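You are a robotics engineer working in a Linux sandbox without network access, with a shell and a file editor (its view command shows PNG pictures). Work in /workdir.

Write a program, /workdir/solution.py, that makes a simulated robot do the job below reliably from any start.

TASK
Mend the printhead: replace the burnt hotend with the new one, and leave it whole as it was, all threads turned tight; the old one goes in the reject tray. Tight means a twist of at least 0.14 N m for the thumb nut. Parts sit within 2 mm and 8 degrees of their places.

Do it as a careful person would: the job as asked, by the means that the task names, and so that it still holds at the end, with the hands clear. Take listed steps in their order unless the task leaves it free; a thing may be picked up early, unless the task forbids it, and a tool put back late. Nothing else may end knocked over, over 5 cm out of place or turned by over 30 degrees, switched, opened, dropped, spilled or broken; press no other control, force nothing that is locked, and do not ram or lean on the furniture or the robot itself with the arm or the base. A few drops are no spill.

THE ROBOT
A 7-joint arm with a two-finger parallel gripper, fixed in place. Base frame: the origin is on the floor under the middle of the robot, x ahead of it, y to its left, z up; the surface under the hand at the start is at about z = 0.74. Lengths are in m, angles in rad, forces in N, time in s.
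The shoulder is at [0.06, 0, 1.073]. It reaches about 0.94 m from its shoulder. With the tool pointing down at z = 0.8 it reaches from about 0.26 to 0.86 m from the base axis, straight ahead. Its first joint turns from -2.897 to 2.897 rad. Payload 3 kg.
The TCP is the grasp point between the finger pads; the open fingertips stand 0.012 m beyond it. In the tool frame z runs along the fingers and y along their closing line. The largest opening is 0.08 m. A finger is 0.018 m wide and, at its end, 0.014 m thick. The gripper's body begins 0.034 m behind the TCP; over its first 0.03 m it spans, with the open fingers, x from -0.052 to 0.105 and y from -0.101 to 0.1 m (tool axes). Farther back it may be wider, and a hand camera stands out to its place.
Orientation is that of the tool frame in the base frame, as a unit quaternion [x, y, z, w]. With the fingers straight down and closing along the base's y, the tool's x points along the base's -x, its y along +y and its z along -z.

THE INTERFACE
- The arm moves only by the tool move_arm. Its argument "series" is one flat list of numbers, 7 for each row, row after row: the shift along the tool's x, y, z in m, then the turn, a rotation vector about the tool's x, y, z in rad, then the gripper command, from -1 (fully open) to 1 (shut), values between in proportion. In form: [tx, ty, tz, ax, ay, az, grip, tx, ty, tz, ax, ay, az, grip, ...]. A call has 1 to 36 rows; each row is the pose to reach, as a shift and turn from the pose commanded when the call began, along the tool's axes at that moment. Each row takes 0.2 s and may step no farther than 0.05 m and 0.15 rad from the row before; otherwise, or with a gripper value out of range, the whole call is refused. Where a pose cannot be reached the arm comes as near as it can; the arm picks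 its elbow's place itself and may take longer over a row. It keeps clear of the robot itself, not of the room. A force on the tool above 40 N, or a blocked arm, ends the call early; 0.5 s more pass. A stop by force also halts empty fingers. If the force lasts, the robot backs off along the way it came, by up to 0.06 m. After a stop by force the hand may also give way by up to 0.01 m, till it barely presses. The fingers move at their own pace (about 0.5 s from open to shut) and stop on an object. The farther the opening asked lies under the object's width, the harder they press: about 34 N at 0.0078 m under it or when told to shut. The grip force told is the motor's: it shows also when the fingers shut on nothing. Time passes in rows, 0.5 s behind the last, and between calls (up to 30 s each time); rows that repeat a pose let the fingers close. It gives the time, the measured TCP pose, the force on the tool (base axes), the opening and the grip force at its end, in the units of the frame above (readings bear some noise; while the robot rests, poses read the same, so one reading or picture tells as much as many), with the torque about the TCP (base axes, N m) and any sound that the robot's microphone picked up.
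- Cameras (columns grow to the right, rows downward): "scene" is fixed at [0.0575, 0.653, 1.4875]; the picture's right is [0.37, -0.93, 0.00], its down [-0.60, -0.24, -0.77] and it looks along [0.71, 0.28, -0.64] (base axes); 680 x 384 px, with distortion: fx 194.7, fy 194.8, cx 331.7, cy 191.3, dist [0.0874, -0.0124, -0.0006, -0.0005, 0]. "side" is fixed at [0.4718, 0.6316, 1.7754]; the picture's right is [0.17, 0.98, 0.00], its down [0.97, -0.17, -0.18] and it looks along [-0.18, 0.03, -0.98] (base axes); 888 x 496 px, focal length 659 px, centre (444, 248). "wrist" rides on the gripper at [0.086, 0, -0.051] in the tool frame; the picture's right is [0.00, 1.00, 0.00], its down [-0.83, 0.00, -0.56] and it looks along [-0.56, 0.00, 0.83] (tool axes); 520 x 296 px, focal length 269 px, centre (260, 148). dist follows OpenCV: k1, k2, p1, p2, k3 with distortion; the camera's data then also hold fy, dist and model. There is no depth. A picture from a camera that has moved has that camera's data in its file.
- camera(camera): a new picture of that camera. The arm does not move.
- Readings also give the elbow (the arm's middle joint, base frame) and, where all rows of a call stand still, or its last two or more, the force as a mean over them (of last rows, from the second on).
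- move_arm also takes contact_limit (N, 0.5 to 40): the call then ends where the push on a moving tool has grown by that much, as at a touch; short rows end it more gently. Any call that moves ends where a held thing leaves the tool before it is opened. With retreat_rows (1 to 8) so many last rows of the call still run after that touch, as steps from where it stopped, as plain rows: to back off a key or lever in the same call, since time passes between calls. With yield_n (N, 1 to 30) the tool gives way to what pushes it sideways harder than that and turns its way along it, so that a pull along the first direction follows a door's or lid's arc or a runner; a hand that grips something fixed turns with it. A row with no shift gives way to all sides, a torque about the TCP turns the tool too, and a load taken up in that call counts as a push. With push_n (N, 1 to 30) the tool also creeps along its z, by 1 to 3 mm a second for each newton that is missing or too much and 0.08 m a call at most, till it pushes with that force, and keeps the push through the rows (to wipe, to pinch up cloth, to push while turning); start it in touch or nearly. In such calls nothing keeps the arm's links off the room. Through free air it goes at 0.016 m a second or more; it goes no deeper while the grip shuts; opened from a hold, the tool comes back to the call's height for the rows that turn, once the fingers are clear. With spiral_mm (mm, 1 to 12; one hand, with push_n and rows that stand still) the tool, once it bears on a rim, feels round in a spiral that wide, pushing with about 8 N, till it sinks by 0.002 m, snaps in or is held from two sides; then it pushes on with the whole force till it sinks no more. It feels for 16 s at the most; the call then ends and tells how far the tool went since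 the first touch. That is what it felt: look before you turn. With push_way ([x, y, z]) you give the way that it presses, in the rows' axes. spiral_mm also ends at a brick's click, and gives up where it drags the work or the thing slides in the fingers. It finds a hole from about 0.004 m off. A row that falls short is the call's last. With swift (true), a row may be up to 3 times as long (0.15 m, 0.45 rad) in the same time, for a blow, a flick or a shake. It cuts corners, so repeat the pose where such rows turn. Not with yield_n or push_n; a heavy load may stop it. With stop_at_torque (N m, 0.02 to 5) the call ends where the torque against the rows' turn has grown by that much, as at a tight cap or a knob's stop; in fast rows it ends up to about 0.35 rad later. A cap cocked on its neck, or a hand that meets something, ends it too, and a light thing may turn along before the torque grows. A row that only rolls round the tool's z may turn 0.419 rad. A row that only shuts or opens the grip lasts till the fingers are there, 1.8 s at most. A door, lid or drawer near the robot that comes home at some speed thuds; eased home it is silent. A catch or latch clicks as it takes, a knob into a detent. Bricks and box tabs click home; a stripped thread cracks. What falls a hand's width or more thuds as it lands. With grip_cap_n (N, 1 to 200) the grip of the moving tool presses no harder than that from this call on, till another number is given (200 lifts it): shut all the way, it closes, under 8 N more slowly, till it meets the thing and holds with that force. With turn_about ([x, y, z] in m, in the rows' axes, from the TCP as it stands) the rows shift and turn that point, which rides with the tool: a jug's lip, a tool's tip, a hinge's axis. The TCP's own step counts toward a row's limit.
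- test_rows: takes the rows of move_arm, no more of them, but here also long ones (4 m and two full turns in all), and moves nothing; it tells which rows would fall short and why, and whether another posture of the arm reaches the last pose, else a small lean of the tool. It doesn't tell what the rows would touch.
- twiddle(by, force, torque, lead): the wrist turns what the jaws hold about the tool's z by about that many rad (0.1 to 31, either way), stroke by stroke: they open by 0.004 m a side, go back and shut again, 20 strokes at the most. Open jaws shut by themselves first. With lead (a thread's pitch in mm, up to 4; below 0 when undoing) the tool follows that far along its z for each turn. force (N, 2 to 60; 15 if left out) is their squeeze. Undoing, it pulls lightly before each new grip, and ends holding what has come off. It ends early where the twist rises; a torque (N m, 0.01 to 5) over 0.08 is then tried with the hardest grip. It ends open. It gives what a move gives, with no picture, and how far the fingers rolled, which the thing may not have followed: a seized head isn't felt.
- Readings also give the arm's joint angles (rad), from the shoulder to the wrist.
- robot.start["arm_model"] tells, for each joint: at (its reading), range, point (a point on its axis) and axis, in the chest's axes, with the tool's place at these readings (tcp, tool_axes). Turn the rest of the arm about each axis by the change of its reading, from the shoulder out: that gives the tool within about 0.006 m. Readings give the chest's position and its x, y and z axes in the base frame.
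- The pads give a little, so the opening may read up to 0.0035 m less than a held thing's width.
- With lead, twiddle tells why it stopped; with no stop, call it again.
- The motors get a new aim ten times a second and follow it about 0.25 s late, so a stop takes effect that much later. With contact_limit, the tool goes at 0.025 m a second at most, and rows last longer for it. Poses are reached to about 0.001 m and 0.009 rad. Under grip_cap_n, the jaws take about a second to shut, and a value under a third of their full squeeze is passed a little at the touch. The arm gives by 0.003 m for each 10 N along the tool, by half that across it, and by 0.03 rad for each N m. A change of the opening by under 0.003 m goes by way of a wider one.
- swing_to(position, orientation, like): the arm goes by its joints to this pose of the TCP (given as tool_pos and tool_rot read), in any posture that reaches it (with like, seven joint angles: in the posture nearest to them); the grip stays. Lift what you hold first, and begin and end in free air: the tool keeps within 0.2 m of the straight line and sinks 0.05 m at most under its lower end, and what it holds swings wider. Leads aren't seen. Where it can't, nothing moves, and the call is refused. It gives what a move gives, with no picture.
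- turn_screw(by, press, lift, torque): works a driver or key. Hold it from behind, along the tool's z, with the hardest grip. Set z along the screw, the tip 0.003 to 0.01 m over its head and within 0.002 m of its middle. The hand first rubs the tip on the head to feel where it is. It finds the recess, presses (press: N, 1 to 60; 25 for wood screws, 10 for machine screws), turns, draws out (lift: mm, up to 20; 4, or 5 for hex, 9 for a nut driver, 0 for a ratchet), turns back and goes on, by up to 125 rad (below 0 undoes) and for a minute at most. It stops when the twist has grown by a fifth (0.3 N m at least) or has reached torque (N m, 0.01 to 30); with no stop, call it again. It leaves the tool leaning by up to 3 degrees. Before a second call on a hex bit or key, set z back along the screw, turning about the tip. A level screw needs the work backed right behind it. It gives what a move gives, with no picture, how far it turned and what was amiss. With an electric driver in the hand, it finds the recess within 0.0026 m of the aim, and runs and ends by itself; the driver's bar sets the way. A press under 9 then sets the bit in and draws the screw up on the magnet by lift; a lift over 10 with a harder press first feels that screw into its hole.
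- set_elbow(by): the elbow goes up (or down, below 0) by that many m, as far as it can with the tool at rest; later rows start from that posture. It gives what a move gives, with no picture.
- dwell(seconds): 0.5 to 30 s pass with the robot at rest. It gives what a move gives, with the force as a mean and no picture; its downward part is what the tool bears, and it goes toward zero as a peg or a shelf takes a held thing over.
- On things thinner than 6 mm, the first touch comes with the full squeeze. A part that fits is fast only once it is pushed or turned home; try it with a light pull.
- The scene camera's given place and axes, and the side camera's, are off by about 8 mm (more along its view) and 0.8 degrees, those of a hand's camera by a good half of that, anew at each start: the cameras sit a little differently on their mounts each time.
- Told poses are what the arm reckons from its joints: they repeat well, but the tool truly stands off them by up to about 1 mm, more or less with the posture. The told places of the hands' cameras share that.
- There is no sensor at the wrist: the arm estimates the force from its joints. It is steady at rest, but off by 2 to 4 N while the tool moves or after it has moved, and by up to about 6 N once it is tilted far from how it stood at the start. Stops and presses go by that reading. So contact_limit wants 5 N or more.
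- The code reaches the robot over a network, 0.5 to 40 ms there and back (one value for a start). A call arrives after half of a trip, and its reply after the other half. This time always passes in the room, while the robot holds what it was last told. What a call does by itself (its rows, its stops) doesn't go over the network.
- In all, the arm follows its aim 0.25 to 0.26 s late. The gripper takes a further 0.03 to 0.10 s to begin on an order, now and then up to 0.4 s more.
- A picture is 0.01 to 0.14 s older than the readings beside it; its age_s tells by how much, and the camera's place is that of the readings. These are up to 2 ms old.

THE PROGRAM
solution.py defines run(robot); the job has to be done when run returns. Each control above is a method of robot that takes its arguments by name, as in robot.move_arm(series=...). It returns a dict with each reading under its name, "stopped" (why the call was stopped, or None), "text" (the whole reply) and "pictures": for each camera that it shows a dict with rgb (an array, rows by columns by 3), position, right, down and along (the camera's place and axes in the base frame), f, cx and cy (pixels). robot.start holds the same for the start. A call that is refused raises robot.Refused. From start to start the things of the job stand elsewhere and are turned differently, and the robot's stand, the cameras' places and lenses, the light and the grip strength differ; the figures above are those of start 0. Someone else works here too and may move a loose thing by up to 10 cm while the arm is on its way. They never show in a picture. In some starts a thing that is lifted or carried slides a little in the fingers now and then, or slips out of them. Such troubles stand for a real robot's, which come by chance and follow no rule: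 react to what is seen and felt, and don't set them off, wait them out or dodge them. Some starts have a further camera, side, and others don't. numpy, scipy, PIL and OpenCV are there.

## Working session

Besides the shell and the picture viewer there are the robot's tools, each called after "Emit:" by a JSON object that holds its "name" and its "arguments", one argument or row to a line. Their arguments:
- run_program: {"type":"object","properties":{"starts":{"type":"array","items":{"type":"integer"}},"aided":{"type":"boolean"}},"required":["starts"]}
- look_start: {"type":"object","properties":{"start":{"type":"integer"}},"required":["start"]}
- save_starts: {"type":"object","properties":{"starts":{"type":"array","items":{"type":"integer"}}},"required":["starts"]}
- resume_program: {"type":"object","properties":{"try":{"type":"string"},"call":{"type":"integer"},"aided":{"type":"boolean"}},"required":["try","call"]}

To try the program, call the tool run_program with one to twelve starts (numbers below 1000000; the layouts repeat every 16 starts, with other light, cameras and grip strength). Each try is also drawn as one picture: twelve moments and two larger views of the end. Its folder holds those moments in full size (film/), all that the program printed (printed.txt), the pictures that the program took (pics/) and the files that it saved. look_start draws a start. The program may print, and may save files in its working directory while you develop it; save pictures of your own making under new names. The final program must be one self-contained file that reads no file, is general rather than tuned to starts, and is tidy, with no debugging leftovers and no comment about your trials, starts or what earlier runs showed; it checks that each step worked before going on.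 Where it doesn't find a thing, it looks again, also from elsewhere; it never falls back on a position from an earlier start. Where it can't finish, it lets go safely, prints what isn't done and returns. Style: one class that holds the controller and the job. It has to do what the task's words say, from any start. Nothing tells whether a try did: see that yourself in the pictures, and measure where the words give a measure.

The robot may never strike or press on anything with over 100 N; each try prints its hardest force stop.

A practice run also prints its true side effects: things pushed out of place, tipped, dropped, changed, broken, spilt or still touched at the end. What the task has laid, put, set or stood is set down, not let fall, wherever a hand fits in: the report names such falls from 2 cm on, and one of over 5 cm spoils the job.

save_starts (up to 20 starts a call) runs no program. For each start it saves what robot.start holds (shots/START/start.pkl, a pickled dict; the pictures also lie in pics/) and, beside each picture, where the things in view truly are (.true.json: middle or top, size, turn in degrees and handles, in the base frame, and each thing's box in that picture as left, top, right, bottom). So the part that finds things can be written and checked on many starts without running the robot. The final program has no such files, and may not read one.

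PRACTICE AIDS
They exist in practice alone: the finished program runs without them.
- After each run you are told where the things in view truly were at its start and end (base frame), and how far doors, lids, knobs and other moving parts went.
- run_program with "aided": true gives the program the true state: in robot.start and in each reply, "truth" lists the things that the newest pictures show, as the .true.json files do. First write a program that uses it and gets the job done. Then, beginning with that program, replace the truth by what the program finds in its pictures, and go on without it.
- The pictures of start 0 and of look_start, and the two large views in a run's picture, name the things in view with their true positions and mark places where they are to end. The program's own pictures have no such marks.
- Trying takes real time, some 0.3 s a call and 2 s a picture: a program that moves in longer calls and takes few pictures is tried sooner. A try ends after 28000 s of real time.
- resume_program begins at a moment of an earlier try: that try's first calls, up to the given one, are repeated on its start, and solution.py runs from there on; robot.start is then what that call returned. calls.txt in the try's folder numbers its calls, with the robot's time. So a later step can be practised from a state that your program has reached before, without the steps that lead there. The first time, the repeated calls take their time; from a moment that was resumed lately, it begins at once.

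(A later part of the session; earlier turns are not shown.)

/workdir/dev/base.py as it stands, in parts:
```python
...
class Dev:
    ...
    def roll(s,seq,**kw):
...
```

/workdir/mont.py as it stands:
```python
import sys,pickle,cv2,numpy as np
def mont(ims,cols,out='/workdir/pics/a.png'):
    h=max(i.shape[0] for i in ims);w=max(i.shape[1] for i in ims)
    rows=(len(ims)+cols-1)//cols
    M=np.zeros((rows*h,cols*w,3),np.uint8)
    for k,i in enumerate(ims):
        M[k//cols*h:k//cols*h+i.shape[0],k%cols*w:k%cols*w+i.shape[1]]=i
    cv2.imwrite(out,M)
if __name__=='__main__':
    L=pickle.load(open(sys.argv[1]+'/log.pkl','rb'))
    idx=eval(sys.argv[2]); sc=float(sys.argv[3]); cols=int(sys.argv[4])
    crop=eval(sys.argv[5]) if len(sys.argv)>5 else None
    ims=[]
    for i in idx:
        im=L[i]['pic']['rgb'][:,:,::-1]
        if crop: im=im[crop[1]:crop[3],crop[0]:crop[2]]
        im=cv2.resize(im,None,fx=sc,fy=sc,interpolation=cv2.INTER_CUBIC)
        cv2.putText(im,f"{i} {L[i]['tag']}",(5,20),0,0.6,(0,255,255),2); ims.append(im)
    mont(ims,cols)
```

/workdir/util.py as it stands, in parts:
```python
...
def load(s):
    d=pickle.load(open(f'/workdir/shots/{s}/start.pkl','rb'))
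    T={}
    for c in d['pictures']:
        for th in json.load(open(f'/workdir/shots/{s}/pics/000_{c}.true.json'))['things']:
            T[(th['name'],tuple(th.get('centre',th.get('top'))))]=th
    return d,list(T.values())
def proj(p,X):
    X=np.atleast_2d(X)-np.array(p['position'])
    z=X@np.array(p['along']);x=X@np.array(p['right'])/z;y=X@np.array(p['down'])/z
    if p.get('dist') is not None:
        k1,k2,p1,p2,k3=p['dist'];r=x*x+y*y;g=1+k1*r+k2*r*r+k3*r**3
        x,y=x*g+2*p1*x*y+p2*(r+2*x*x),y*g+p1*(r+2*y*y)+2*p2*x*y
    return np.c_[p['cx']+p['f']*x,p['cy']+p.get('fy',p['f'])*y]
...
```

View /workdir/pics/a.png

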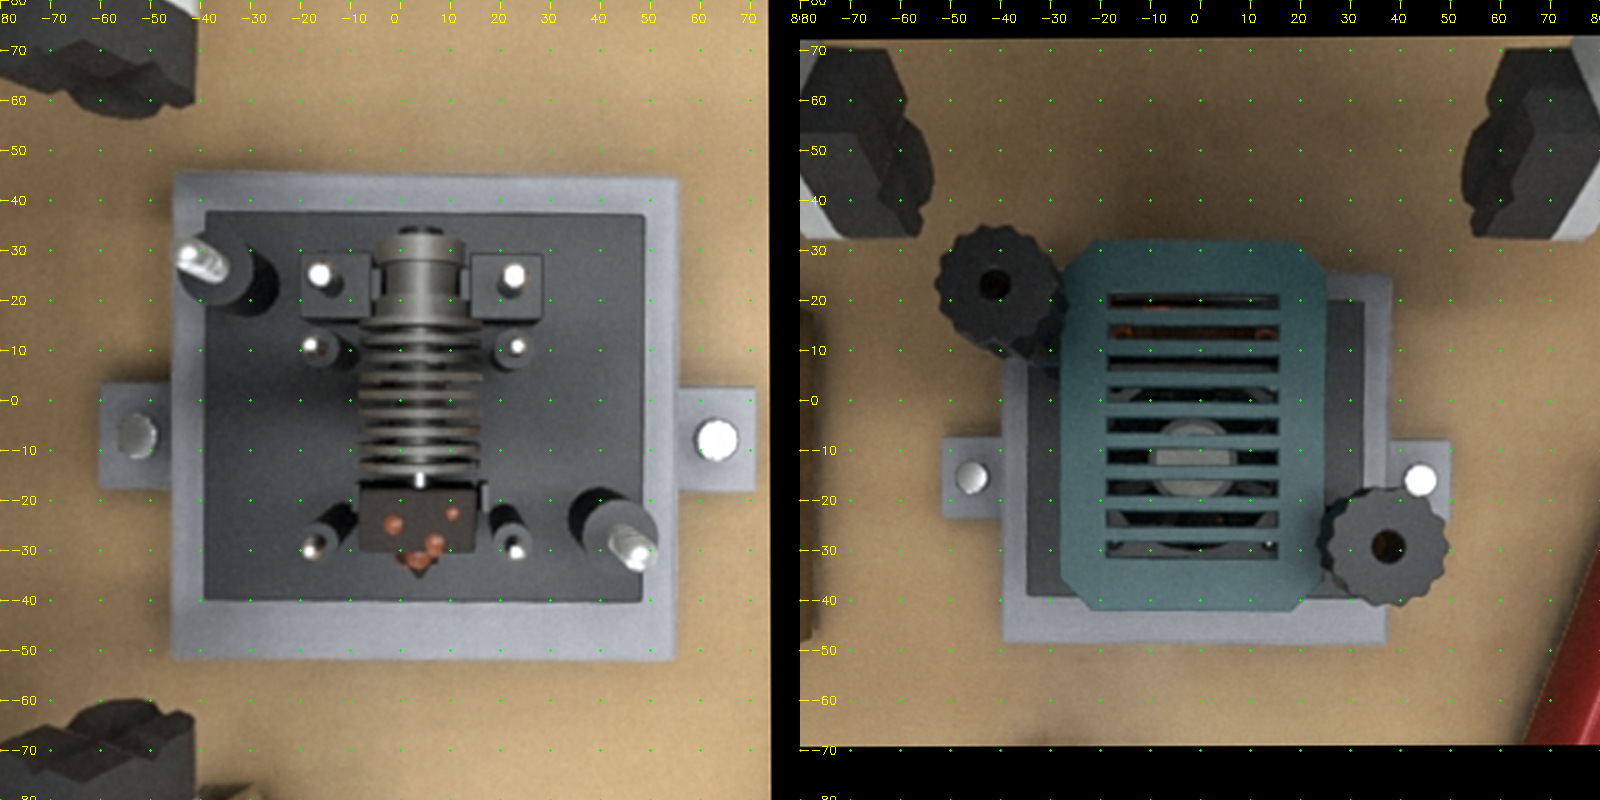

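```bash
cd /workdir && cat > dev/vis.py <<'E'
import numpy as np, cv2
from collections import namedtuple
from scipy.spatial.transform import Rotation
MM=0.001
def pose(position=(0,0,0),turn=(0,0,0)):
    T=np.eye(4); T[:3,:3]=Rotation.from_rotvec(turn).as_matrix(); T[:3,3]=position; return T
def inverse(T):
    I=np.eye(4); I[:3,:3]=T[:3,:3].T; I[:3,3]=-T[:3,:3].T@T[:3,3]; return I
def apply(T,P): return np.asarray(P)@T[:3,:3].T+T[:3,3]
Solid=namedtuple('Solid','corners planes edges')
Model=namedtuple('Model','solids planes starts edges index share')
def prism(outline,lo,hi,axis=2,smooth=False,rims=(True,True),sides=True):
    o=np.asarray(outline,float); n=len(o); t=np.roll(o,-1,0)-o
    side=np.c_[t[:,1],-t[:,0],np.zeros(n)]; side/=np.linalg.norm(side,axis=1)[:,None]
    a,b=np.c_[o,np.full(n,lo)]*MM,np.c_[o,np.full(n,hi)]*MM
    up=np.tile([0,0,1.],(n,1)); one=np.ones((n,3))
    edges=[np.zeros((0,5,3))]
    if rims[0]: edges.append(np.stack([a,np.roll(a,-1,0),side,-up,one],1))
    if rims[1]: edges.append(np.stack([b,np.roll(b,-1,0),side,up,one],1))
    if sides: edges.append(np.stack([a,b,side,np.roll(side,1,0),one*(not smooth)],1))
    normals=np.r_[side,[[0,0,-1],[0,0,1]]]; offs=np.r_[(side*a).sum(1),-lo*MM,hi*MM]
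    order=np.roll([0,1,2],axis+1)
    return Solid(np.r_[a,b][:,order],np.c_[normals[:,order],offs],np.concatenate(edges)[:,:,order])
def rect(x0,x1,y0,y1): return [(x0,y0),(x1,y0),(x1,y1),(x0,y1)]
def circle(x,y,r,n=16):
    a=np.arange(n)*2*np.pi/n; return np.c_[x+r*np.cos(a),y+r*np.sin(a)]
def box(x0,x1,y0,y1,z0,z1,**kw): return prism(rect(x0,x1,y0,y1),z0,z1,**kw)
def rod(x,y,r,lo,hi,axis=2,n=16,**kw): return prism(circle(x,y,r,n),lo,hi,axis,smooth=True,**kw)
def mark(outline,level,axis=2,facing=1,closed=True):
    a=np.c_[np.asarray(outline,float),np.full(len(outline),level)]*MM; up=np.tile([0,0,float(facing)],(len(a),1))
    e=np.stack([a,np.roll(a,-1,0),up,up,np.ones_like(a)],1)[:,:,np.roll([0,1,2],axis+1)]
    return e if closed else e[:-1]
def model(solids,marks=(),spacing=2.0):
    edges=np.concatenate([s.edges for s in solids]+list(marks))
    count=np.maximum(1,np.round(np.linalg.norm(edges[:,1]-edges[:,0],axis=1)/(spacing*MM))).astype(int)
    index=np.repeat(np.arange(len(edges)),count); share=np.concatenate([(np.arange(c)+.5)/c for c in count])
    return Model(solids,np.concatenate([s.planes for s in solids]),np.cumsum([0]+[len(s.planes) for s in solids[:-1]]),edges,index,share)
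def samples(m,index=None,share=None):
    if index is None: index,share=m.index,m.share
    e=m.edges[index]; return e[:,0]+(e[:,1]-e[:,0])*share[:,None]
def hidden(m,points,eye):
    ray=eye-points; ray/=np.linalg.norm(ray,axis=1)[:,None]
    gap=m.planes[:,3]-0.15*MM-points@m.planes[:,:3].T; rate=ray@m.planes[:,:3].T
    rate[np.abs(rate)<1e-9]=1e-9; t=gap/rate
    enter=np.maximum.reduceat(np.where(rate<0,t,0),m.starts,axis=1); leave=np.minimum.reduceat(np.where(rate>0,t,9),m.starts,axis=1)
    return (leave>np.maximum(enter,0)).any(1)
class View:
    def __init__(s,pic):
        s.T=np.eye(4); s.T[:3,:3]=Rotation.from_matrix(np.c_[pic['right'],pic['down'],pic['along']]).as_matrix(); s.T[:3,3]=pic['position']
        s.f=pic['f']; s.c=np.array([pic['cx']-.5,pic['cy']-.5]); s.rgb=pic['rgb']
        s.img=cv2.GaussianBlur(pic['rgb'].astype(np.float32),(0,0),0.6)
    def px(s,P): return s.c+s.f*P[...,:2]/np.maximum(P[...,2:],1e-3)
def visible(view,m,T,blockers=()):
    P=samples(m); e=m.edges[m.index]; eye=inverse(T)[:3,3]; to=eye-P; to/=np.linalg.norm(to,axis=1)[:,None]
    a,b=(to*e[:,2]).sum(1),(to*e[:,3]).sum(1)
    C=apply(T,P); q=view.px(C); h,w=view.img.shape[:2]
    ok=((a*b<0)|((e[:,4,0]>0)&(np.minimum(a,b)>0.15)))&(C[:,2]>0.02)&(q[:,0]>2)&(q[:,1]>2)&(q[:,0]<w-3)&(q[:,1]<h-3)
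    k=np.flatnonzero(ok); k=k[~hidden(m,P[k],eye)]
    for bm,bT in blockers:
        I=inverse(bT); k=k[~hidden(bm,apply(I,C[k]),I[:3,3])]
    t=e[k,1]-e[k,0]; t=view.px(apply(T,P[k]+1e-4*t/np.linalg.norm(t,axis=1)[:,None]))-q[k]
    t/=np.linalg.norm(t,axis=1)[:,None]+1e-12
    return k,q[k],t[:,::-1]*[1,-1]
def match(view,m,T,reach,blockers=()):
    k,q,n=visible(view,m,T,blockers)
    if not len(k): return k,q,n,np.zeros(0)
    s=np.arange(-reach-1.5,reach+1.6,0.5); prof=0
    for side in(-1,0,1):
        g=((q+side*n[:,::-1]*[1,-1])[:,None]+n[:,None]*s[:,None]).astype(np.float32)
        prof=prof+cv2.remap(view.img,g[...,0],g[...,1],cv2.INTER_LINEAR,borderMode=cv2.BORDER_REPLICATE)/3
    G=np.linalg.norm(prof[:,2:]-prof[:,:-2],axis=2); s=s[1:-1]
    peak=(G[:,1:-1]>=G[:,2:])&(G[:,1:-1]>G[:,:-2])
    rel=G/(prof[:,1:-1].mean(2)+25)
    score=np.where(peak,np.minimum(rel[:,1:-1],0.35)*np.exp(-0.5*(s[1:-1]/(0.75*reach))**2),0)
    j=score.argmax(1)+1; r=np.arange(len(k)); l,c,u=G[r,j-1],G[r,j],G[r,j+1]
    off=s[j]+0.25*(l-u)/np.minimum(l-2*c+u,-1e-6)*(score.max(1)>0)
    w=np.clip((rel[r,j]-0.05)/0.15,0,1)*(score.max(1)>0)
    return k,q+n*off[:,None],n,w
def overlay(view,items,sc=3,crop=None,gamma=0.7):
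    im=(255*(view.rgb[:,:,::-1]/255.)**gamma).astype(np.uint8); im=cv2.resize(im,None,fx=sc,fy=sc,interpolation=cv2.INTER_CUBIC)
    for i,(m,T) in enumerate(items):
        k,q,n=visible(view,m,T,[b for j,b in enumerate(items) if j!=i])
        for p in (q+.5)*sc-.5: cv2.circle(im,(int(round(p[0])),int(round(p[1]))),1,(0,255,0),-1)
    if crop: im=im[int(crop[1]*sc):int(crop[3]*sc),int(crop[0]*sc):int(crop[2]*sc)]
    return im
E
cat > dev/geo.py <<'E'
import sys,pickle; sys.path[:0]=['/workdir','/workdir/dev']
from vis import *
from mont import mont
def solve(x,res,sig,x0,iters=3,scale=0.7):
    for _ in range(iters):
        r,w=res(x); J=np.stack([(res(x+np.eye(len(x))[i]*1e-3*min(sig[i],1))[0]-r)/(1e-3*min(sig[i],1)) for i in range(len(x))],1)
        W=w/(1+(r/scale)**2)
        A=J.T@(J*W[:,None])+np.diag(1/sig**2); x=x-np.linalg.solve(A,J.T@(W*r)+(x-x0)/sig**2)
    return x,r,w,A
def geofit(groups,build,par,free,reaches,he=None,hesig=(4,4,4,.5,.5,.5),headsig=(5,5,.01,.01,.01,3),head0=None,hx=None):
    """groups: list of (view,stage); build(par,stage)->model in head frame"""
    names=list(free); x0=np.r_[np.zeros(6) if he is None else he,np.zeros(6) if hx is None else hx,[par[n] for n in names]]; x=x0.copy()
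    sig=np.r_[hesig,headsig,np.full(len(names),2.)]
    def parts(x):
        p=dict(par); p.update(zip(names,x[12:])); D=pose(x[:3]*MM,np.radians(x[3:6])); Hd=head0@pose(x[6:9]*MM,np.radians(x[9:12]))
        M={st:build(p,st) for st in set(g[1] for g in groups)}
        return p,[(v,M[st],inverse(v.T@D)@Hd) for v,st in groups]
    for reach in reaches:
        _,it=parts(x); ms=[(match(v,m,T,reach),m) for v,m,T in it]
        def res(x):
            _,it=parts(x); R=[];W=[]
            for (v,m,T),((k,q,n,w),m0) in zip(it,ms):
                R.append(((v.px(apply(T,samples(m,m0.index[k],m0.share[k])))-q)*n).sum(1)); W.append(w)
            return np.concatenate(R),np.concatenate(W)
        x,r,w,A=solve(x,res,sig,x0,2,max(0.4,reach/4))
    p,it=parts(x)
    print('med',np.median(abs(r[w>.5])).round(3),'n',len(r),'he',x[:6].round(2),'head',x[6:12].round(2)); print({n:round(float(p[n]),2) for n in names})
    return x,p,it
def logs(n): 
    import glob; return pickle.load(open(glob.glob(f'/workdir/runs/{n:03d}_*/log.pkl')[0],'rb'))
E
cat > dev/g1.py <<'E'
from geo import *
par=dict(nx=51,ny0=-51.5,ny1=46,nz=22,px=44,py0=-39.5,py1=38.5,pz=24,tx=68,ty0=-14,ty1=8,tz=4,cx=26.5,cy=37,ch=6,cz=61,cz0=46,sx=17,s0=-25,sp=6.2,sw=1.5,
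  sy=23,nutx=35,nr=10.7,nz0=62,nz1=75,br=5,ez=46)
def build(p,st):
    g=type('P',(),p)
    S=[box(-g.nx,g.nx,g.ny0,g.ny1,0,g.nz,rims=(False,True)),box(-g.px,g.px,g.py0,g.py1,g.nz,g.pz,rims=(False,True),sides=False),box(-g.tx,g.tx,g.ty0,g.ty1,0,g.tz,rims=(False,True),sides=False)]
    x,y,c=g.cx,g.cy,g.ch
    S.append(prism([(-x+c,-y),(x-c,-y),(x,-y+c),(x,y-c),(x-c,y),(-x+c,y),(-x,y-c),(-x,-y+c)],g.cz0,g.cz))
    M=[mark(rect(-g.sx,g.sx,g.s0+g.sp*i-g.sw,g.s0+g.sp*i+g.sw),g.cz) for i in range(9)] if st=='slots' else []
    for s in(1,-1):
        S+=[rod(s*g.nutx,-s*g.sy,g.nr,g.nz0,g.nz1),rod(s*g.nutx,-s*g.sy,g.br,g.ez,g.nz0,rims=(True,False)),rod(s*g.nutx,-s*g.sy,6,24,g.ez,rims=(False,False),sides=False)]
    return model(S,M)
if __name__=='__main__':
    L=logs(2); V=[View(L[i]['pic']) for i in range(1,16)]
    H0=pose((0.7327,0.01,0.74),(0,0,-np.pi/2))
    x,p,it=geofit([(v,'a') for v in V],build,par,[],[14,10,7,5],head0=H0)
    free=[k for k in par if k not in('cz',)]
    x,p,it=geofit([(v,'a') for v in V],build,par,[k for k in free if k[0]!='s' or k=='sy'],[6,4,3],he=x[:6],hx=x[6:12],head0=H0,headsig=(5,5,5,.1,.1,3))
    x,p,it=geofit([(v,'slots') for v in V],build,p,free,[3,2,1.5,1.5],he=x[:6],hx=x[6:12],head0=H0,headsig=(5,5,5,.1,.1,3))
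    pickle.dump((x,p),open('/workdir/dev/g1.pkl','wb'))
    mont([overlay(it[i][0],[it[i][1:]],2.6,(110,0,420,260)) for i in (0,1,4,6)],2)
E
cd dev && time python3 g1.py
```

```text
med 1.783 n 7869 he [ 0.41 -6.61 -4.19 -3.45 -0.5  -0.03] head [-0.41  0.18  0.   -0.   -0.01 -0.55]
{}
med 0.958 n 6999 he [ -0.73  -3.72 -18.92  -3.37  -0.15  -0.03] head [-0.41  0.96  3.8   0.32 -0.1  -0.1 ]
{'nx': 53.79, 'ny0': -56.35, 'ny1': 46.06, 'nz': 24.15, 'px': 44.0, 'py0': -39.5, 'py1': 38.5, 'pz': 24.0, 'tx': 72.79, 'ty0': -13.72, 'ty1': 4.69, 'tz': 1.57, 'cx': 29.64, 'cy': 41.49, 'ch': 6.8, 'cz0': 52.65, 'sy': 25.49, 'nutx': 38.31, 'nr': 11.46, 'nz0': 63.67, 'nz1': 77.49, 'br': 5.86, 'ez': 46.65}
med 0.779 n 12265 he [ -1.51  -1.63 -19.21  -2.68   0.1   -0.24] head [-0.37  1.    3.88  0.43 -0.11  0.06]
{'nx': 53.66, 'ny0': -56.5, 'ny1': 45.79, 'nz': 25.1, 'px': 44.0, 'py0': -39.5, 'py1': 38.5, 'pz': 24.0, 'tx': 72.95, 'ty0': -13.07, 'ty1': 4.44, 'tz': 0.08, 'cx': 29.61, 'cy': 41.51, 'ch': 6.66, 'cz0': 53.59, 'sx': 17.65, 's0': -24.09, 'sp': 6.03, 'sw': 1.66, 'sy': 25.77, 'nutx': 38.87, 'nr': 11.48, 'nz0': 63.26, 'nz1': 76.95, 'br': 6.37, 'ez': 46.74}
real	0m3.019s
user	0m4.314s
sys	0m0.186s
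```

View /workdir/pics/a.png

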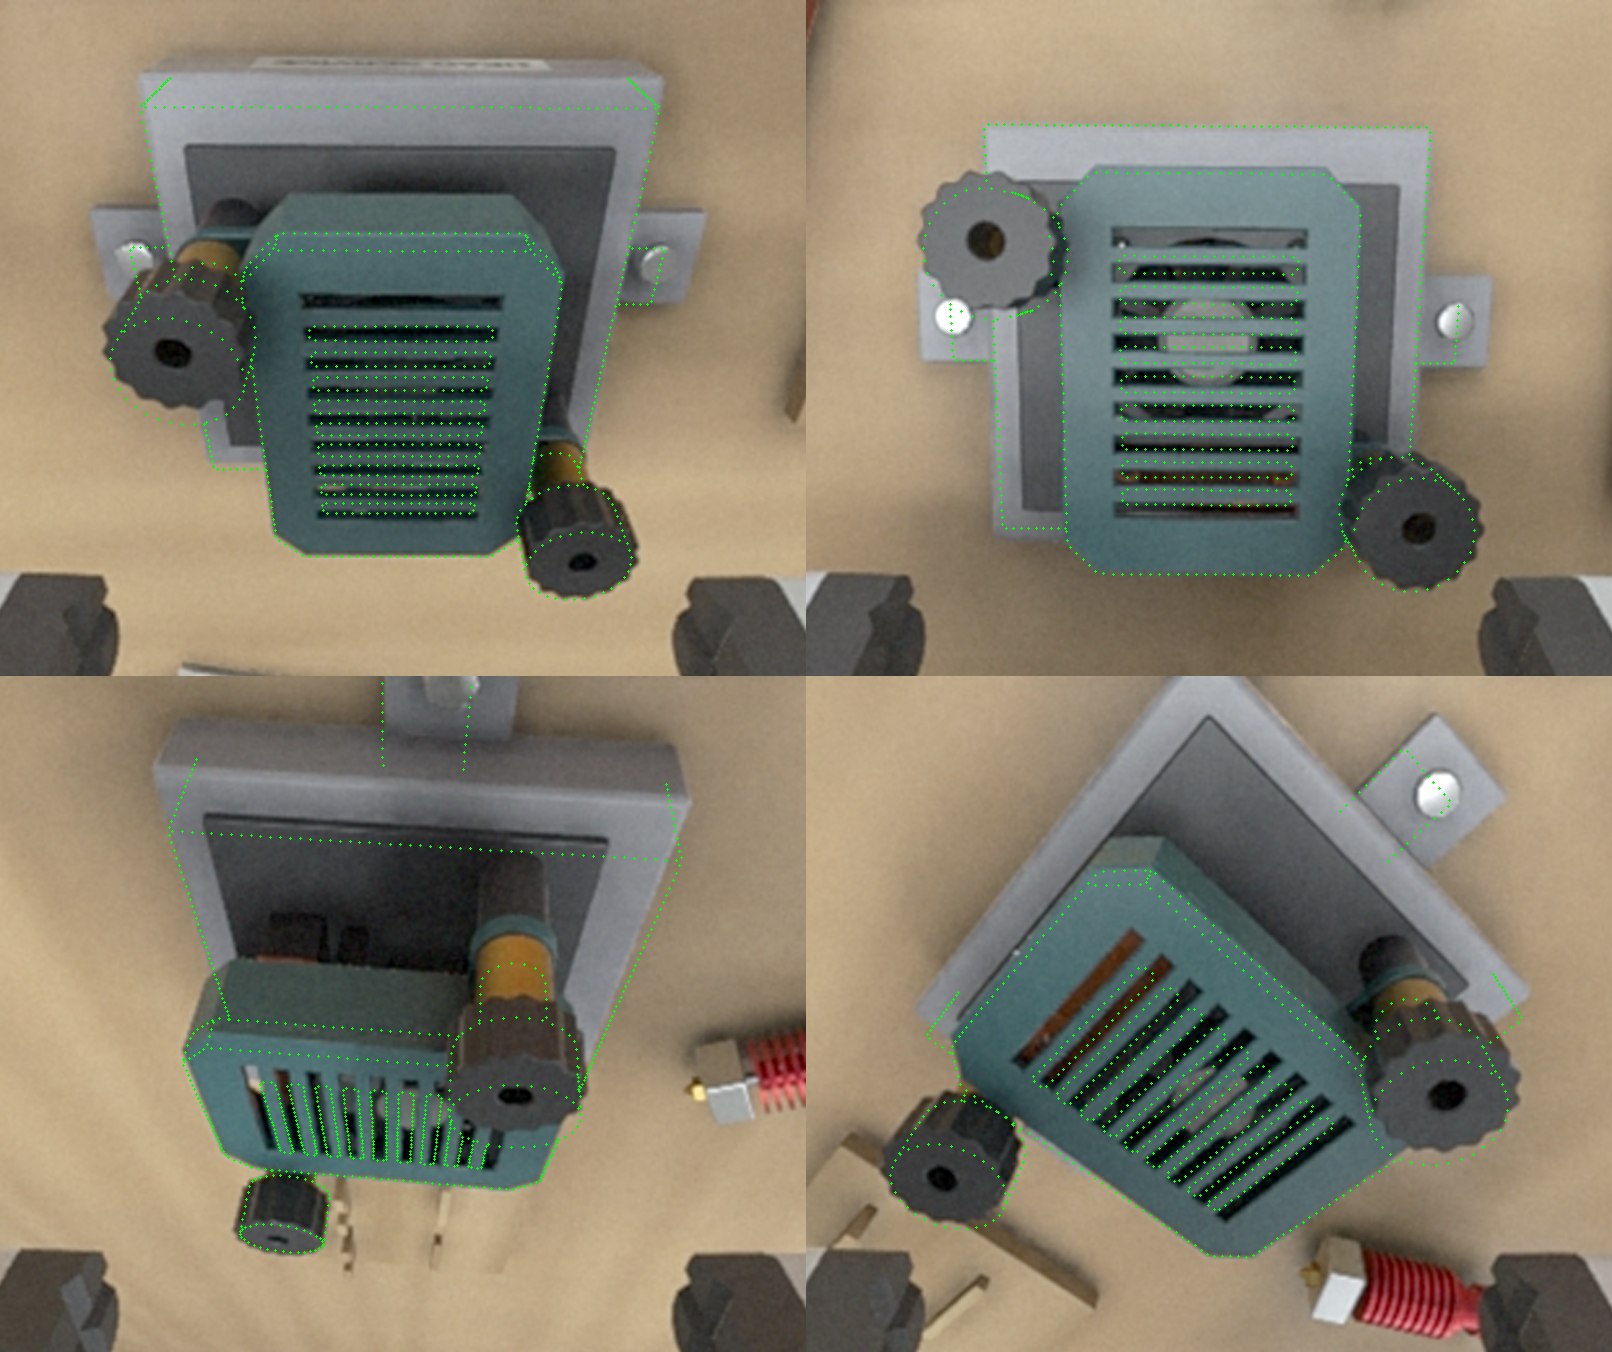

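```bash
cd /workdir/dev && cat > g0.py <<'E'
from geo import *
from scipy.optimize import least_squares
L=logs(2)
obs={1:dict(pFR=(185,146),pFL=(615,149),nR=(172,353),nL=(582,562),NFR=(139,73),NFL=(663,76),NBR=(213,462),cBR=(305,554),cBL=(492,555)),
2:dict(pFL=(593,186),pBR=(217,511),NFR=(179,127),NFL=(624,129),NBR=(190,538),nR=(180,241),nL=(611,528),cFR=(292,166),cFL=(520,168),cBR=(293,574),cBL=(505,575)),
5:dict(pBR=(203,142),pFR=(609,169),NBR=(153,95),NFR=(691,124),nR=(515,419),nL=(277,561)),
7:dict(pBR=(402,40),pFR=(663,314),nR=(641,419),nL=(135,502),NFR=(724,317),NBL=(109,331))}
par=dict(nx=51,ny0=-51.5,ny1=46,nz=22,px=44,py0=-39.5,py1=38.5,pz=24,cx=20.5,cy=37,nutx=35,sy=23,nz1=75)
H0=pose((0.7327,0.01,0.74),(0,0,-np.pi/2))
def res(x):
    g=type('P',(),dict(zip(par,x[8:])))
    P=dict(pFR=(g.px,g.py0,g.pz),pFL=(-g.px,g.py0,g.pz),pBR=(g.px,g.py1,g.pz),nR=(g.nutx,-g.sy,g.nz1),nL=(-g.nutx,g.sy,g.nz1),NFR=(g.nx,g.ny0,g.nz),NFL=(-g.nx,g.ny0,g.nz),NBR=(g.nx,g.ny1,g.nz),NBL=(-g.nx,g.ny1,g.nz),cFR=(g.cx,-g.cy,61),cFL=(-g.cx,-g.cy,61),cBR=(g.cx,g.cy,61),cBL=(-g.cx,g.cy,61))
    D=pose(x[:3]*MM,np.radians(x[3:6])); Hd=H0@pose((x[6]*MM,x[7]*MM,0)); r=[]
    for i,o in obs.items():
        v=View(L[i]['pic']); T=inverse(v.T@D)@Hd
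        for k,q in o.items(): r+=list(v.px(apply(T,np.array(P[k])*MM))-((np.array(q)+.5)/2.6-.5+[110,0]))
    return np.r_[r,x[:3]/8,x[3:6]/1,(g.nz1-75)/0.5]
s=least_squares(res,np.r_[np.zeros(8),list(par.values())]); print(s.x[:8].round(2),dict(zip(par,s.x[8:].round(1).tolist())),s.fun.std())
E
python3 g0.py
```

```text
[-1.22  5.65 -2.52  0.05  0.05 -0.4  -0.44  0.48] {'nx': 52.5, 'ny0': -54.0, 'ny1': 48.0, 'nz': 17.5, 'px': 44.7, 'py0': -40.8, 'py1': 38.9, 'pz': 21.5, 'cx': 20.5, 'cy': 38.0, 'nutx': 36.2, 'sy': 23.8, 'nz1': 74.9} 0.5019136239812666
```

```bash
cd /workdir/dev && python3 - <<'E'
import re
s=open('g1.py').read()
s=s.replace("nx=51,ny0=-51.5,ny1=46,nz=22,px=44,py0=-39.5,py1=38.5,pz=24","nx=51.5,ny0=-53,ny1=47,nz=19.5,px=44,py0=-40,py1=38,pz=23.5").replace("tx=68,ty0=-14,ty1=8","tx=72,ty0=-15,ty1=9").replace("s0=-25","s0=-25.5")
s=s[:s.index("if __name__")]+'''if __name__=='__main__':
    L=logs(2); V=[View(L[i]['pic']) for i in range(1,16)]
    H0=pose((0.7327,0.01,0.74),(0,0,-np.pi/2))
    x,p,it=geofit([(v,'a') for v in V],build,par,[],[4,3],head0=H0,he=[-1.2,5,0,0,0,-.4],hx=[-.4,.5,0,0,0,0])
    free=[k for k in par if k not in('cz','nutx','sy')]
    x,p,it=geofit([(v,'a') for v in V],build,par,[k for k in free if k[0]!='s'],[5,4,3,3],he=x[:6],hx=x[6:12],head0=H0,headsig=(5,5,5,.1,.1,3))
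    x,p,it=geofit([(v,'slots') for v in V],build,p,free,[3,2,2,1.5,1.5],he=x[:6],hx=x[6:12],head0=H0,headsig=(5,5,5,.1,.1,3))
    pickle.dump((x,p),open('/workdir/dev/g1.pkl','wb'))
    mont([overlay(it[i][0],[it[i][1:]],2.6,(110,0,420,260)) for i in (0,1,4,6)],2)
'''
open('g1.py','w').write(s)
E
python3 g1.py
```

```text
med 0.581 n 7666 he [-1.35  6.02  0.77  0.01  0.12 -0.15] head [-0.41  0.57 -0.    0.01  0.   -0.23]
{}
med 0.317 n 7793 he [-1.31  6.2   1.94  0.31  0.12 -0.2 ] head [-0.45  0.64 -0.99  0.07 -0.02 -0.18]
{'nx': 51.83, 'ny0': -52.84, 'ny1': 46.85, 'nz': 18.95, 'px': 44.21, 'py0': -40.09, 'py1': 38.18, 'pz': 21.63, 'tx': 74.68, 'ty0': -15.28, 'ty1': 7.86, 'tz': 1.06, 'cx': 26.49, 'cy': 36.93, 'ch': 6.44, 'cz0': 42.27, 'nr': 10.75, 'nz0': 63.96, 'nz1': 74.87, 'br': 6.49, 'ez': 46.39}
med 0.299 n 12700 he [-1.35  6.21  1.9   0.32  0.14 -0.22] head [-0.45  0.57 -0.78  0.02 -0.01 -0.17]
{'nx': 51.86, 'ny0': -52.81, 'ny1': 46.96, 'nz': 18.72, 'px': 44.22, 'py0': -40.05, 'py1': 38.27, 'pz': 21.41, 'tx': 74.9, 'ty0': -17.74, 'ty1': 5.24, 'tz': 2.25, 'cx': 26.45, 'cy': 36.87, 'ch': 6.4, 'cz0': 41.97, 'sx': 16.96, 's0': -24.8, 'sp': 6.19, 'sw': 1.47, 'nr': 10.75, 'nz0': 63.81, 'nz1': 74.69, 'br': 6.46, 'ez': 46.27}
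```

View /workdir/pics/a.png

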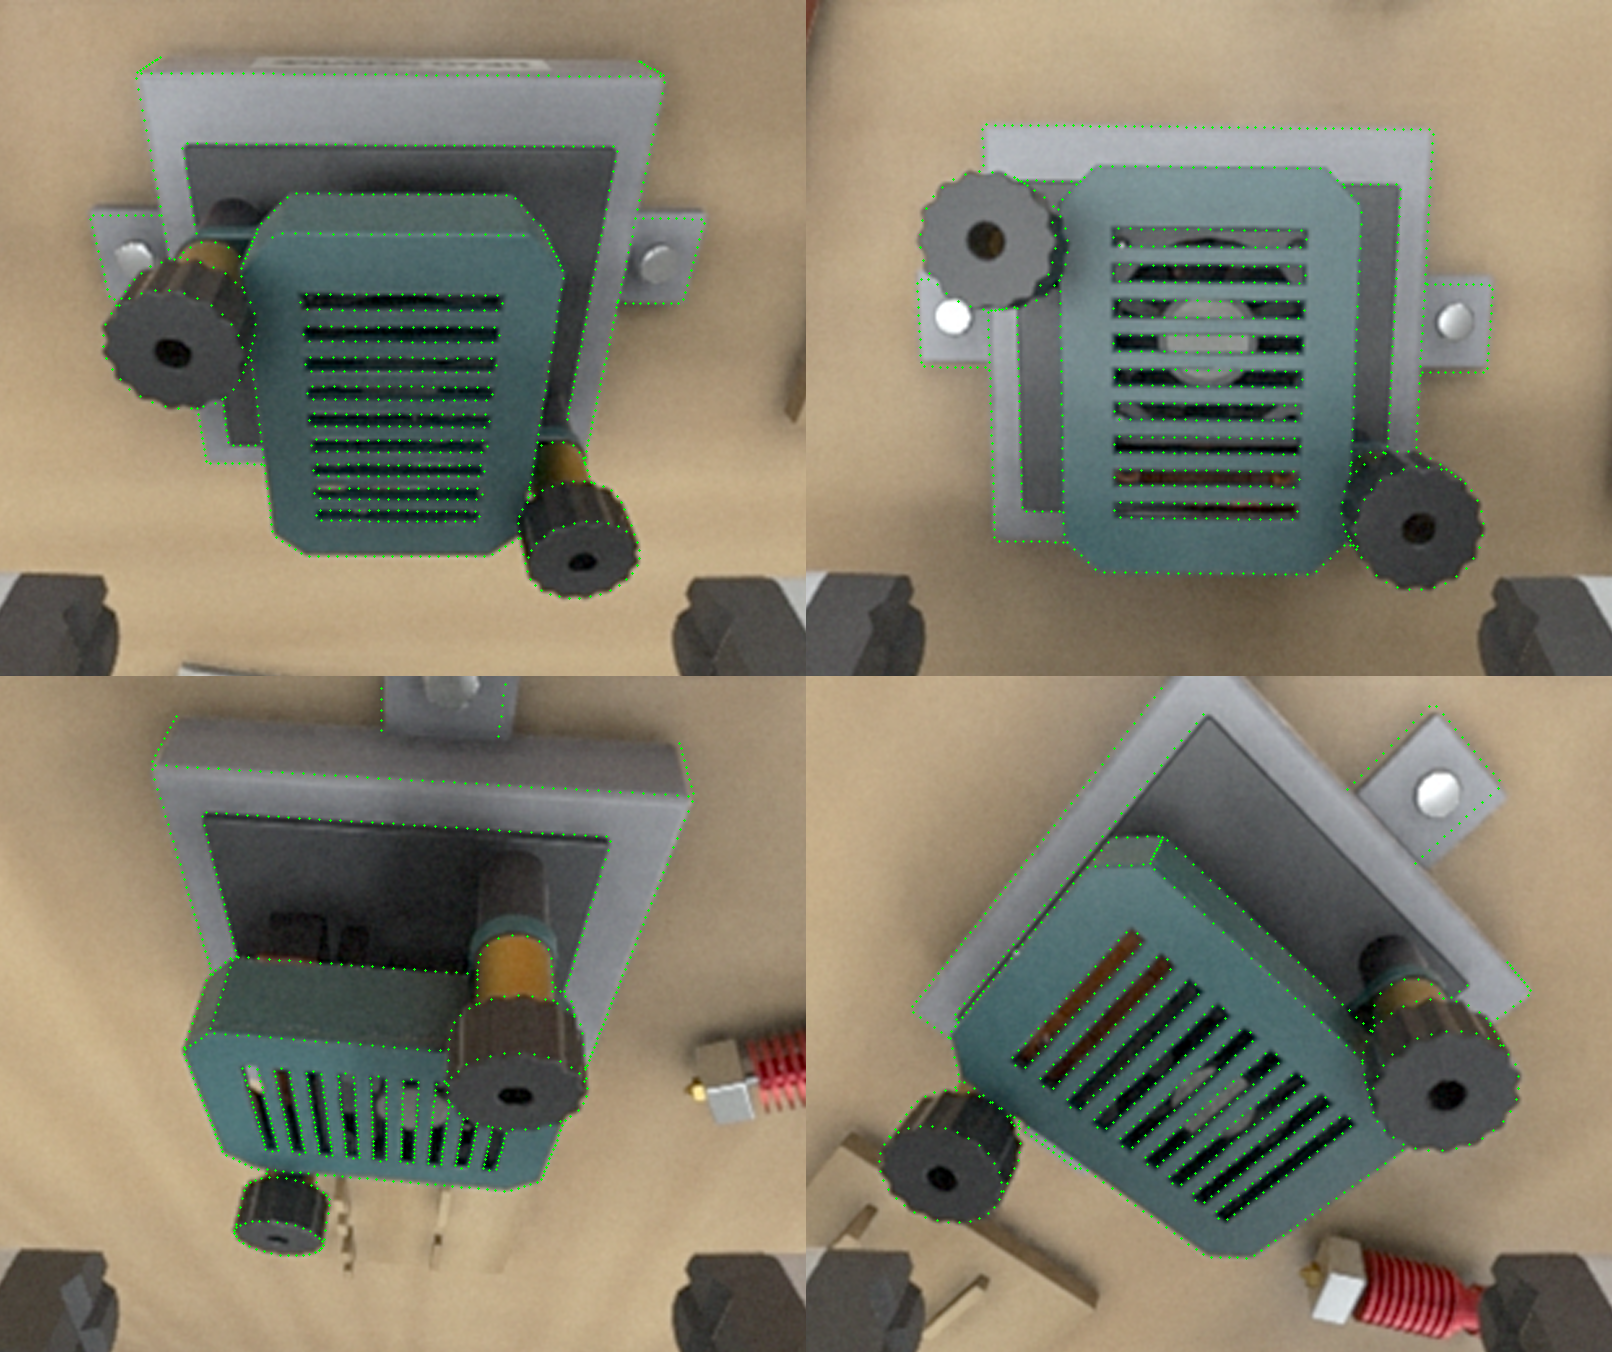

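```bash
cd /workdir/dev && cat >> geo.py <<'E'
def geofit2(groups,build,par,free,reaches,Ts,vsig=(.6,.6,.6,.2,.2,.2)):
    """Ts: camera-from-model per view (refined, with a prior); shape free"""
    names=list(free); n=len(names); s0=np.array([par[k] for k in names],float); s=s0.copy(); X=np.zeros((len(groups),6)); vs=np.array(vsig)
    def mods(s):
        p=dict(par); p.update(zip(names,s)); return p,{st:build(p,st) for st in set(g[1] for g in groups)}
    TT=lambda i,x: Ts[i]@pose(x[:3]*MM,np.radians(x[3:]))
    for reach in reaches:
        p,M0=mods(s); ms=[match(v,M0[st],TT(i,X[i]),reach) for i,(v,st) in enumerate(groups)]
        def r1(i,M,x):
            v,st=groups[i]; k,q,nn,w=ms[i]
            return ((v.px(apply(TT(i,x),samples(M[st],M0[st].index[k],M0[st].share[k])))-q)*nn).sum(1)
        for _ in range(2):
            _,M=mods(s); Ms=[mods(s+np.eye(n)[j]*1e-3)[1] for j in range(n)]
            A=np.diag(np.r_[np.full(n,1/.5**2),np.tile(1/vs**2,len(groups))*10]); b=A@np.r_[s-s0,X.ravel()]; R=[]
            for i in range(len(groups)):
                r=r1(i,M,X[i]); J=np.stack([r1(i,m,X[i])-r for m in Ms]+[r1(i,M,X[i]+np.eye(6)[j]*1e-3)-r for j in range(6)],1)/1e-3
                W=ms[i][3]/(1+(r/max(.4,reach/4))**2); ix=np.r_[np.arange(n),n+6*i+np.arange(6)]
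                A[np.ix_(ix,ix)]+=J.T@(J*W[:,None]); b[ix]+=J.T@(W*r); R.append(r[ms[i][3]>.5])
            d=np.linalg.solve(A,b); s=s-d[:n]; X=X-d[n:].reshape(-1,6)
    p,M=mods(s); print('med',np.median(abs(np.concatenate(R))).round(3),'view sd',X.std(0).round(2),'mean',X.mean(0).round(2)); print({k:round(float(p[k]),2) for k in names})
    return p,[(v,M[st],TT(i,X[i])) for i,(v,st) in enumerate(groups)]
E
cat > g2.py <<'E'
from geo import *
par=dict(nx=52,ny0=-53,ny1=47,nz=18.5,px=44,py0=-40,py1=38,pz=21.5,tx=74,ty0=-15,ty1=9,tz=3,cx=26.5,cy=37,ch=6.4,cz=61,cz0=42,sx=17,s0=-24.8,sp=6.2,sw=1.5,
  sy=23,nutx=35,nr=10.7,nz0=64,nz1=75,br=6.5,ez=46,er=7,ez0=43,pr=6,pz1=42,str=2,stz=57,
  fy=-7,fz0=47,fz1=57,fh=20,hub=7.8,ring=19,fhr=1.7,fpx=16,fpr=2.75,fpin=1.3,fpz=54,
  kx=22,ky0=15,ky1=27,kz0=37,kz1=50,khx=16,khr=2.4,kpr=1.7,kpz=47,kin=9,
  hz=36,hr=11,hy0=-13,hy1=13,bx=10,bz=8,by0=-26.5,by1=-16,c1=18,c2=24,c3=28,c4=30,cr=8,gr=6,tr=4,sdx=12.5,sdy0=-20,sdy1=-15,sdz=34)
def build(p,st):
    g=type('P',(),p); M=[]
    S=[box(-g.nx,g.nx,g.ny0,g.ny1,0,g.nz,rims=(False,True)),box(-g.px,g.px,g.py0,g.py1,g.nz,g.pz,rims=(True,True),sides=False),box(-g.tx,g.tx,g.ty0,g.ty1,0,g.tz,rims=(False,True),sides=False)]
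    for s in(1,-1):
        S.append(rod(s*g.nutx,-s*g.sy,g.pr,g.pz,g.pz1,rims=(False,True)))
        if st!='all': S.append(rod(s*g.nutx,-s*g.sy,g.str,g.pz1,g.stz,rims=(False,False)))
        if st in('all','cowl'): S.append(rod(s*g.nutx,-s*g.sy,g.er,g.ez0,g.ez))
        if st=='all': S+=[rod(s*g.nutx,-s*g.sy,g.nr,g.nz0,g.nz1),rod(s*g.nutx,-s*g.sy,g.br,g.ez,g.nz0,rims=(True,False))]
    if st in('all','cowl'):
        x,y,c=g.cx,g.cy,g.ch
        S.append(prism([(-x+c,-y),(x-c,-y),(x,-y+c),(x,y-c),(x-c,y),(-x+c,y),(-x,y-c),(-x,-y+c)],g.cz0,g.cz))
        M+=[mark(rect(-g.sx,g.sx,g.s0+g.sp*i-g.sw,g.s0+g.sp*i+g.sw),g.cz) for i in range(9)]
        return model(S,M)
    C=[(a*g.fpx,g.fy+b*g.fpx) for a in(1,-1) for b in(1,-1)]
    S+=[rod(*c,g.fpr,g.pz,g.fz0,rims=(False,True)) for c in C]
    if st=='fan':
        S.append(box(-g.fh,g.fh,g.fy-g.fh,g.fy+g.fh,g.fz0,g.fz1)); M+=[mark(circle(0,g.fy,g.hub,24),g.fz1),mark(circle(0,g.fy,g.ring,32),g.fz1)]+[mark(circle(*c,g.fhr,8),g.fz1) for c in C]
    else: S+=[rod(*c,g.fpin,g.fz0,g.fpz,rims=(False,False),n=12) for c in C]
    if st in('fan','clamp'):
        S.append(box(-g.kx,g.kx,g.ky0,g.ky1,g.kz0,g.kz1)); M+=[mark(circle(s*g.khx,(g.ky0+g.ky1)/2,g.khr,12),g.kz1) for s in(1,-1)]
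    else: S+=[rod(s*g.khx,(g.ky0+g.ky1)/2,g.kpr,g.kz0,g.kpz,rims=(False,True),n=12) for s in(1,-1)]
    S+=[box(g.kin,g.kx,g.ky0,g.ky1,g.pz,g.kz0),box(-g.kx,-g.kin,g.ky0,g.ky1,g.pz,g.kz0)]
    S+=[box(-g.bx,g.bx,g.by0,g.by1,g.hz-g.bz,g.hz+g.bz),rod(g.hz,0,g.hr,g.hy0,g.hy1,1,24),rod(g.hz,0,g.cr,g.hy1,g.c1,1,24),rod(g.hz,0,g.gr,g.c1,g.c2,1,24),rod(g.hz,0,g.cr,g.c2,g.c3,1,24),rod(g.hz,0,g.tr,g.c3,g.c4,1,24)]
    S.append(box(-g.sdx,g.sdx,g.sdy0,g.sdy1,g.pz,g.sdz))
    return model(S,M,1.5)
if __name__=='__main__':
    G=[(View(logs(2)[i]['pic']),'all') for i in (1,2,3,4,5,7,8,11,13,14)]
    L=logs(5); G+=[(View(L[i]['pic']),'cowl') for i in (12,13,14)]+[(View(L[i]['pic']),'fan') for i in range(19,28)]
    L=logs(6); G+=[(View(L[i]['pic']),'clamp') for i in range(4,14)]
    L=logs(7); G+=[(View(L[i]['pic']),'old') for i in [4,5,6,7]+list(range(13,23))]
    x,_=pickle.load(open('g1.pkl','rb')); H0=pose((0.7327,0.01,0.74),(0,0,-np.pi/2))@pose(x[6:9]*MM,np.radians(x[9:12])); D=pose(x[:3]*MM,np.radians(x[3:6]))
    free=[k for k in par if k not in('cz','nutx','sy','stz','fpz','hz')]
    p,it=geofit2(G,build,par,free,[4,3,3,2,2,1.5],[inverse(v.T@D)@H0 for v,_ in G])
    pickle.dump((p,[i[2] for i in it]),open('g2.pkl','wb'))
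    mont([overlay(it[i][0],[it[i][1:]],3.8,(150,40,370,240),0.55) for i in (12,19,37,42)],2)
E
time python3 g2.py
```

```text
med 0.29 view sd [0.16 0.14 0.13 0.03 0.03 0.02] mean [-0.03  0.07  0.03 -0.    0.   -0.01]
{'nx': 51.79, 'ny0': -52.81, 'ny1': 46.85, 'nz': 18.93, 'px': 44.1, 'py0': -40.05, 'py1': 38.13, 'pz': 21.85, 'tx': 73.8, 'ty0': -13.08, 'ty1': 8.2, 'tz': 4.64, 'cx': 26.43, 'cy': 36.93, 'ch': 6.46, 'cz0': 42.09, 'sx': 16.93, 's0': -24.8, 'sp': 6.2, 'sw': 1.47, 'nr': 10.75, 'nz0': 63.84, 'nz1': 74.81, 'br': 6.5, 'ez': 46.51, 'er': 7.38, 'ez0': 42.29, 'pr': 6.46, 'pz1': 41.94, 'str': 2.58, 'fy': -6.98, 'fz0': 47.39, 'fz1': 57.28, 'fh': 19.82, 'hub': 7.74, 'ring': 17.99, 'fhr': 1.92, 'fpx': 15.99, 'fpr': 3.15, 'fpin': 1.49, 'kx': 21.95, 'ky0': 15.08, 'ky1': 26.99, 'kz0': 36.95, 'kz1': 50.06, 'khx': 16.06, 'khr': 2.74, 'kpr': 1.72, 'kpz': 47.18, 'kin': 8.83, 'hr': 11.13, 'hy0': -11.92, 'hy1': 12.95, 'bx': 9.86, 'bz': 7.6, 'by0': -25.6, 'by1': -14.88, 'c1': 18.47, 'c2': 24.34, 'c3': 28.38, 'c4': 29.69, 'cr': 8.14, 'gr': 6.16, 'tr': 3.99, 'sdx': 12.39, 'sdy0': -20.16, 'sdy1': -15.25, 'sdz': 33.1}
real	0m22.307s
user	0m29.707s
sys	0m0.891s
```

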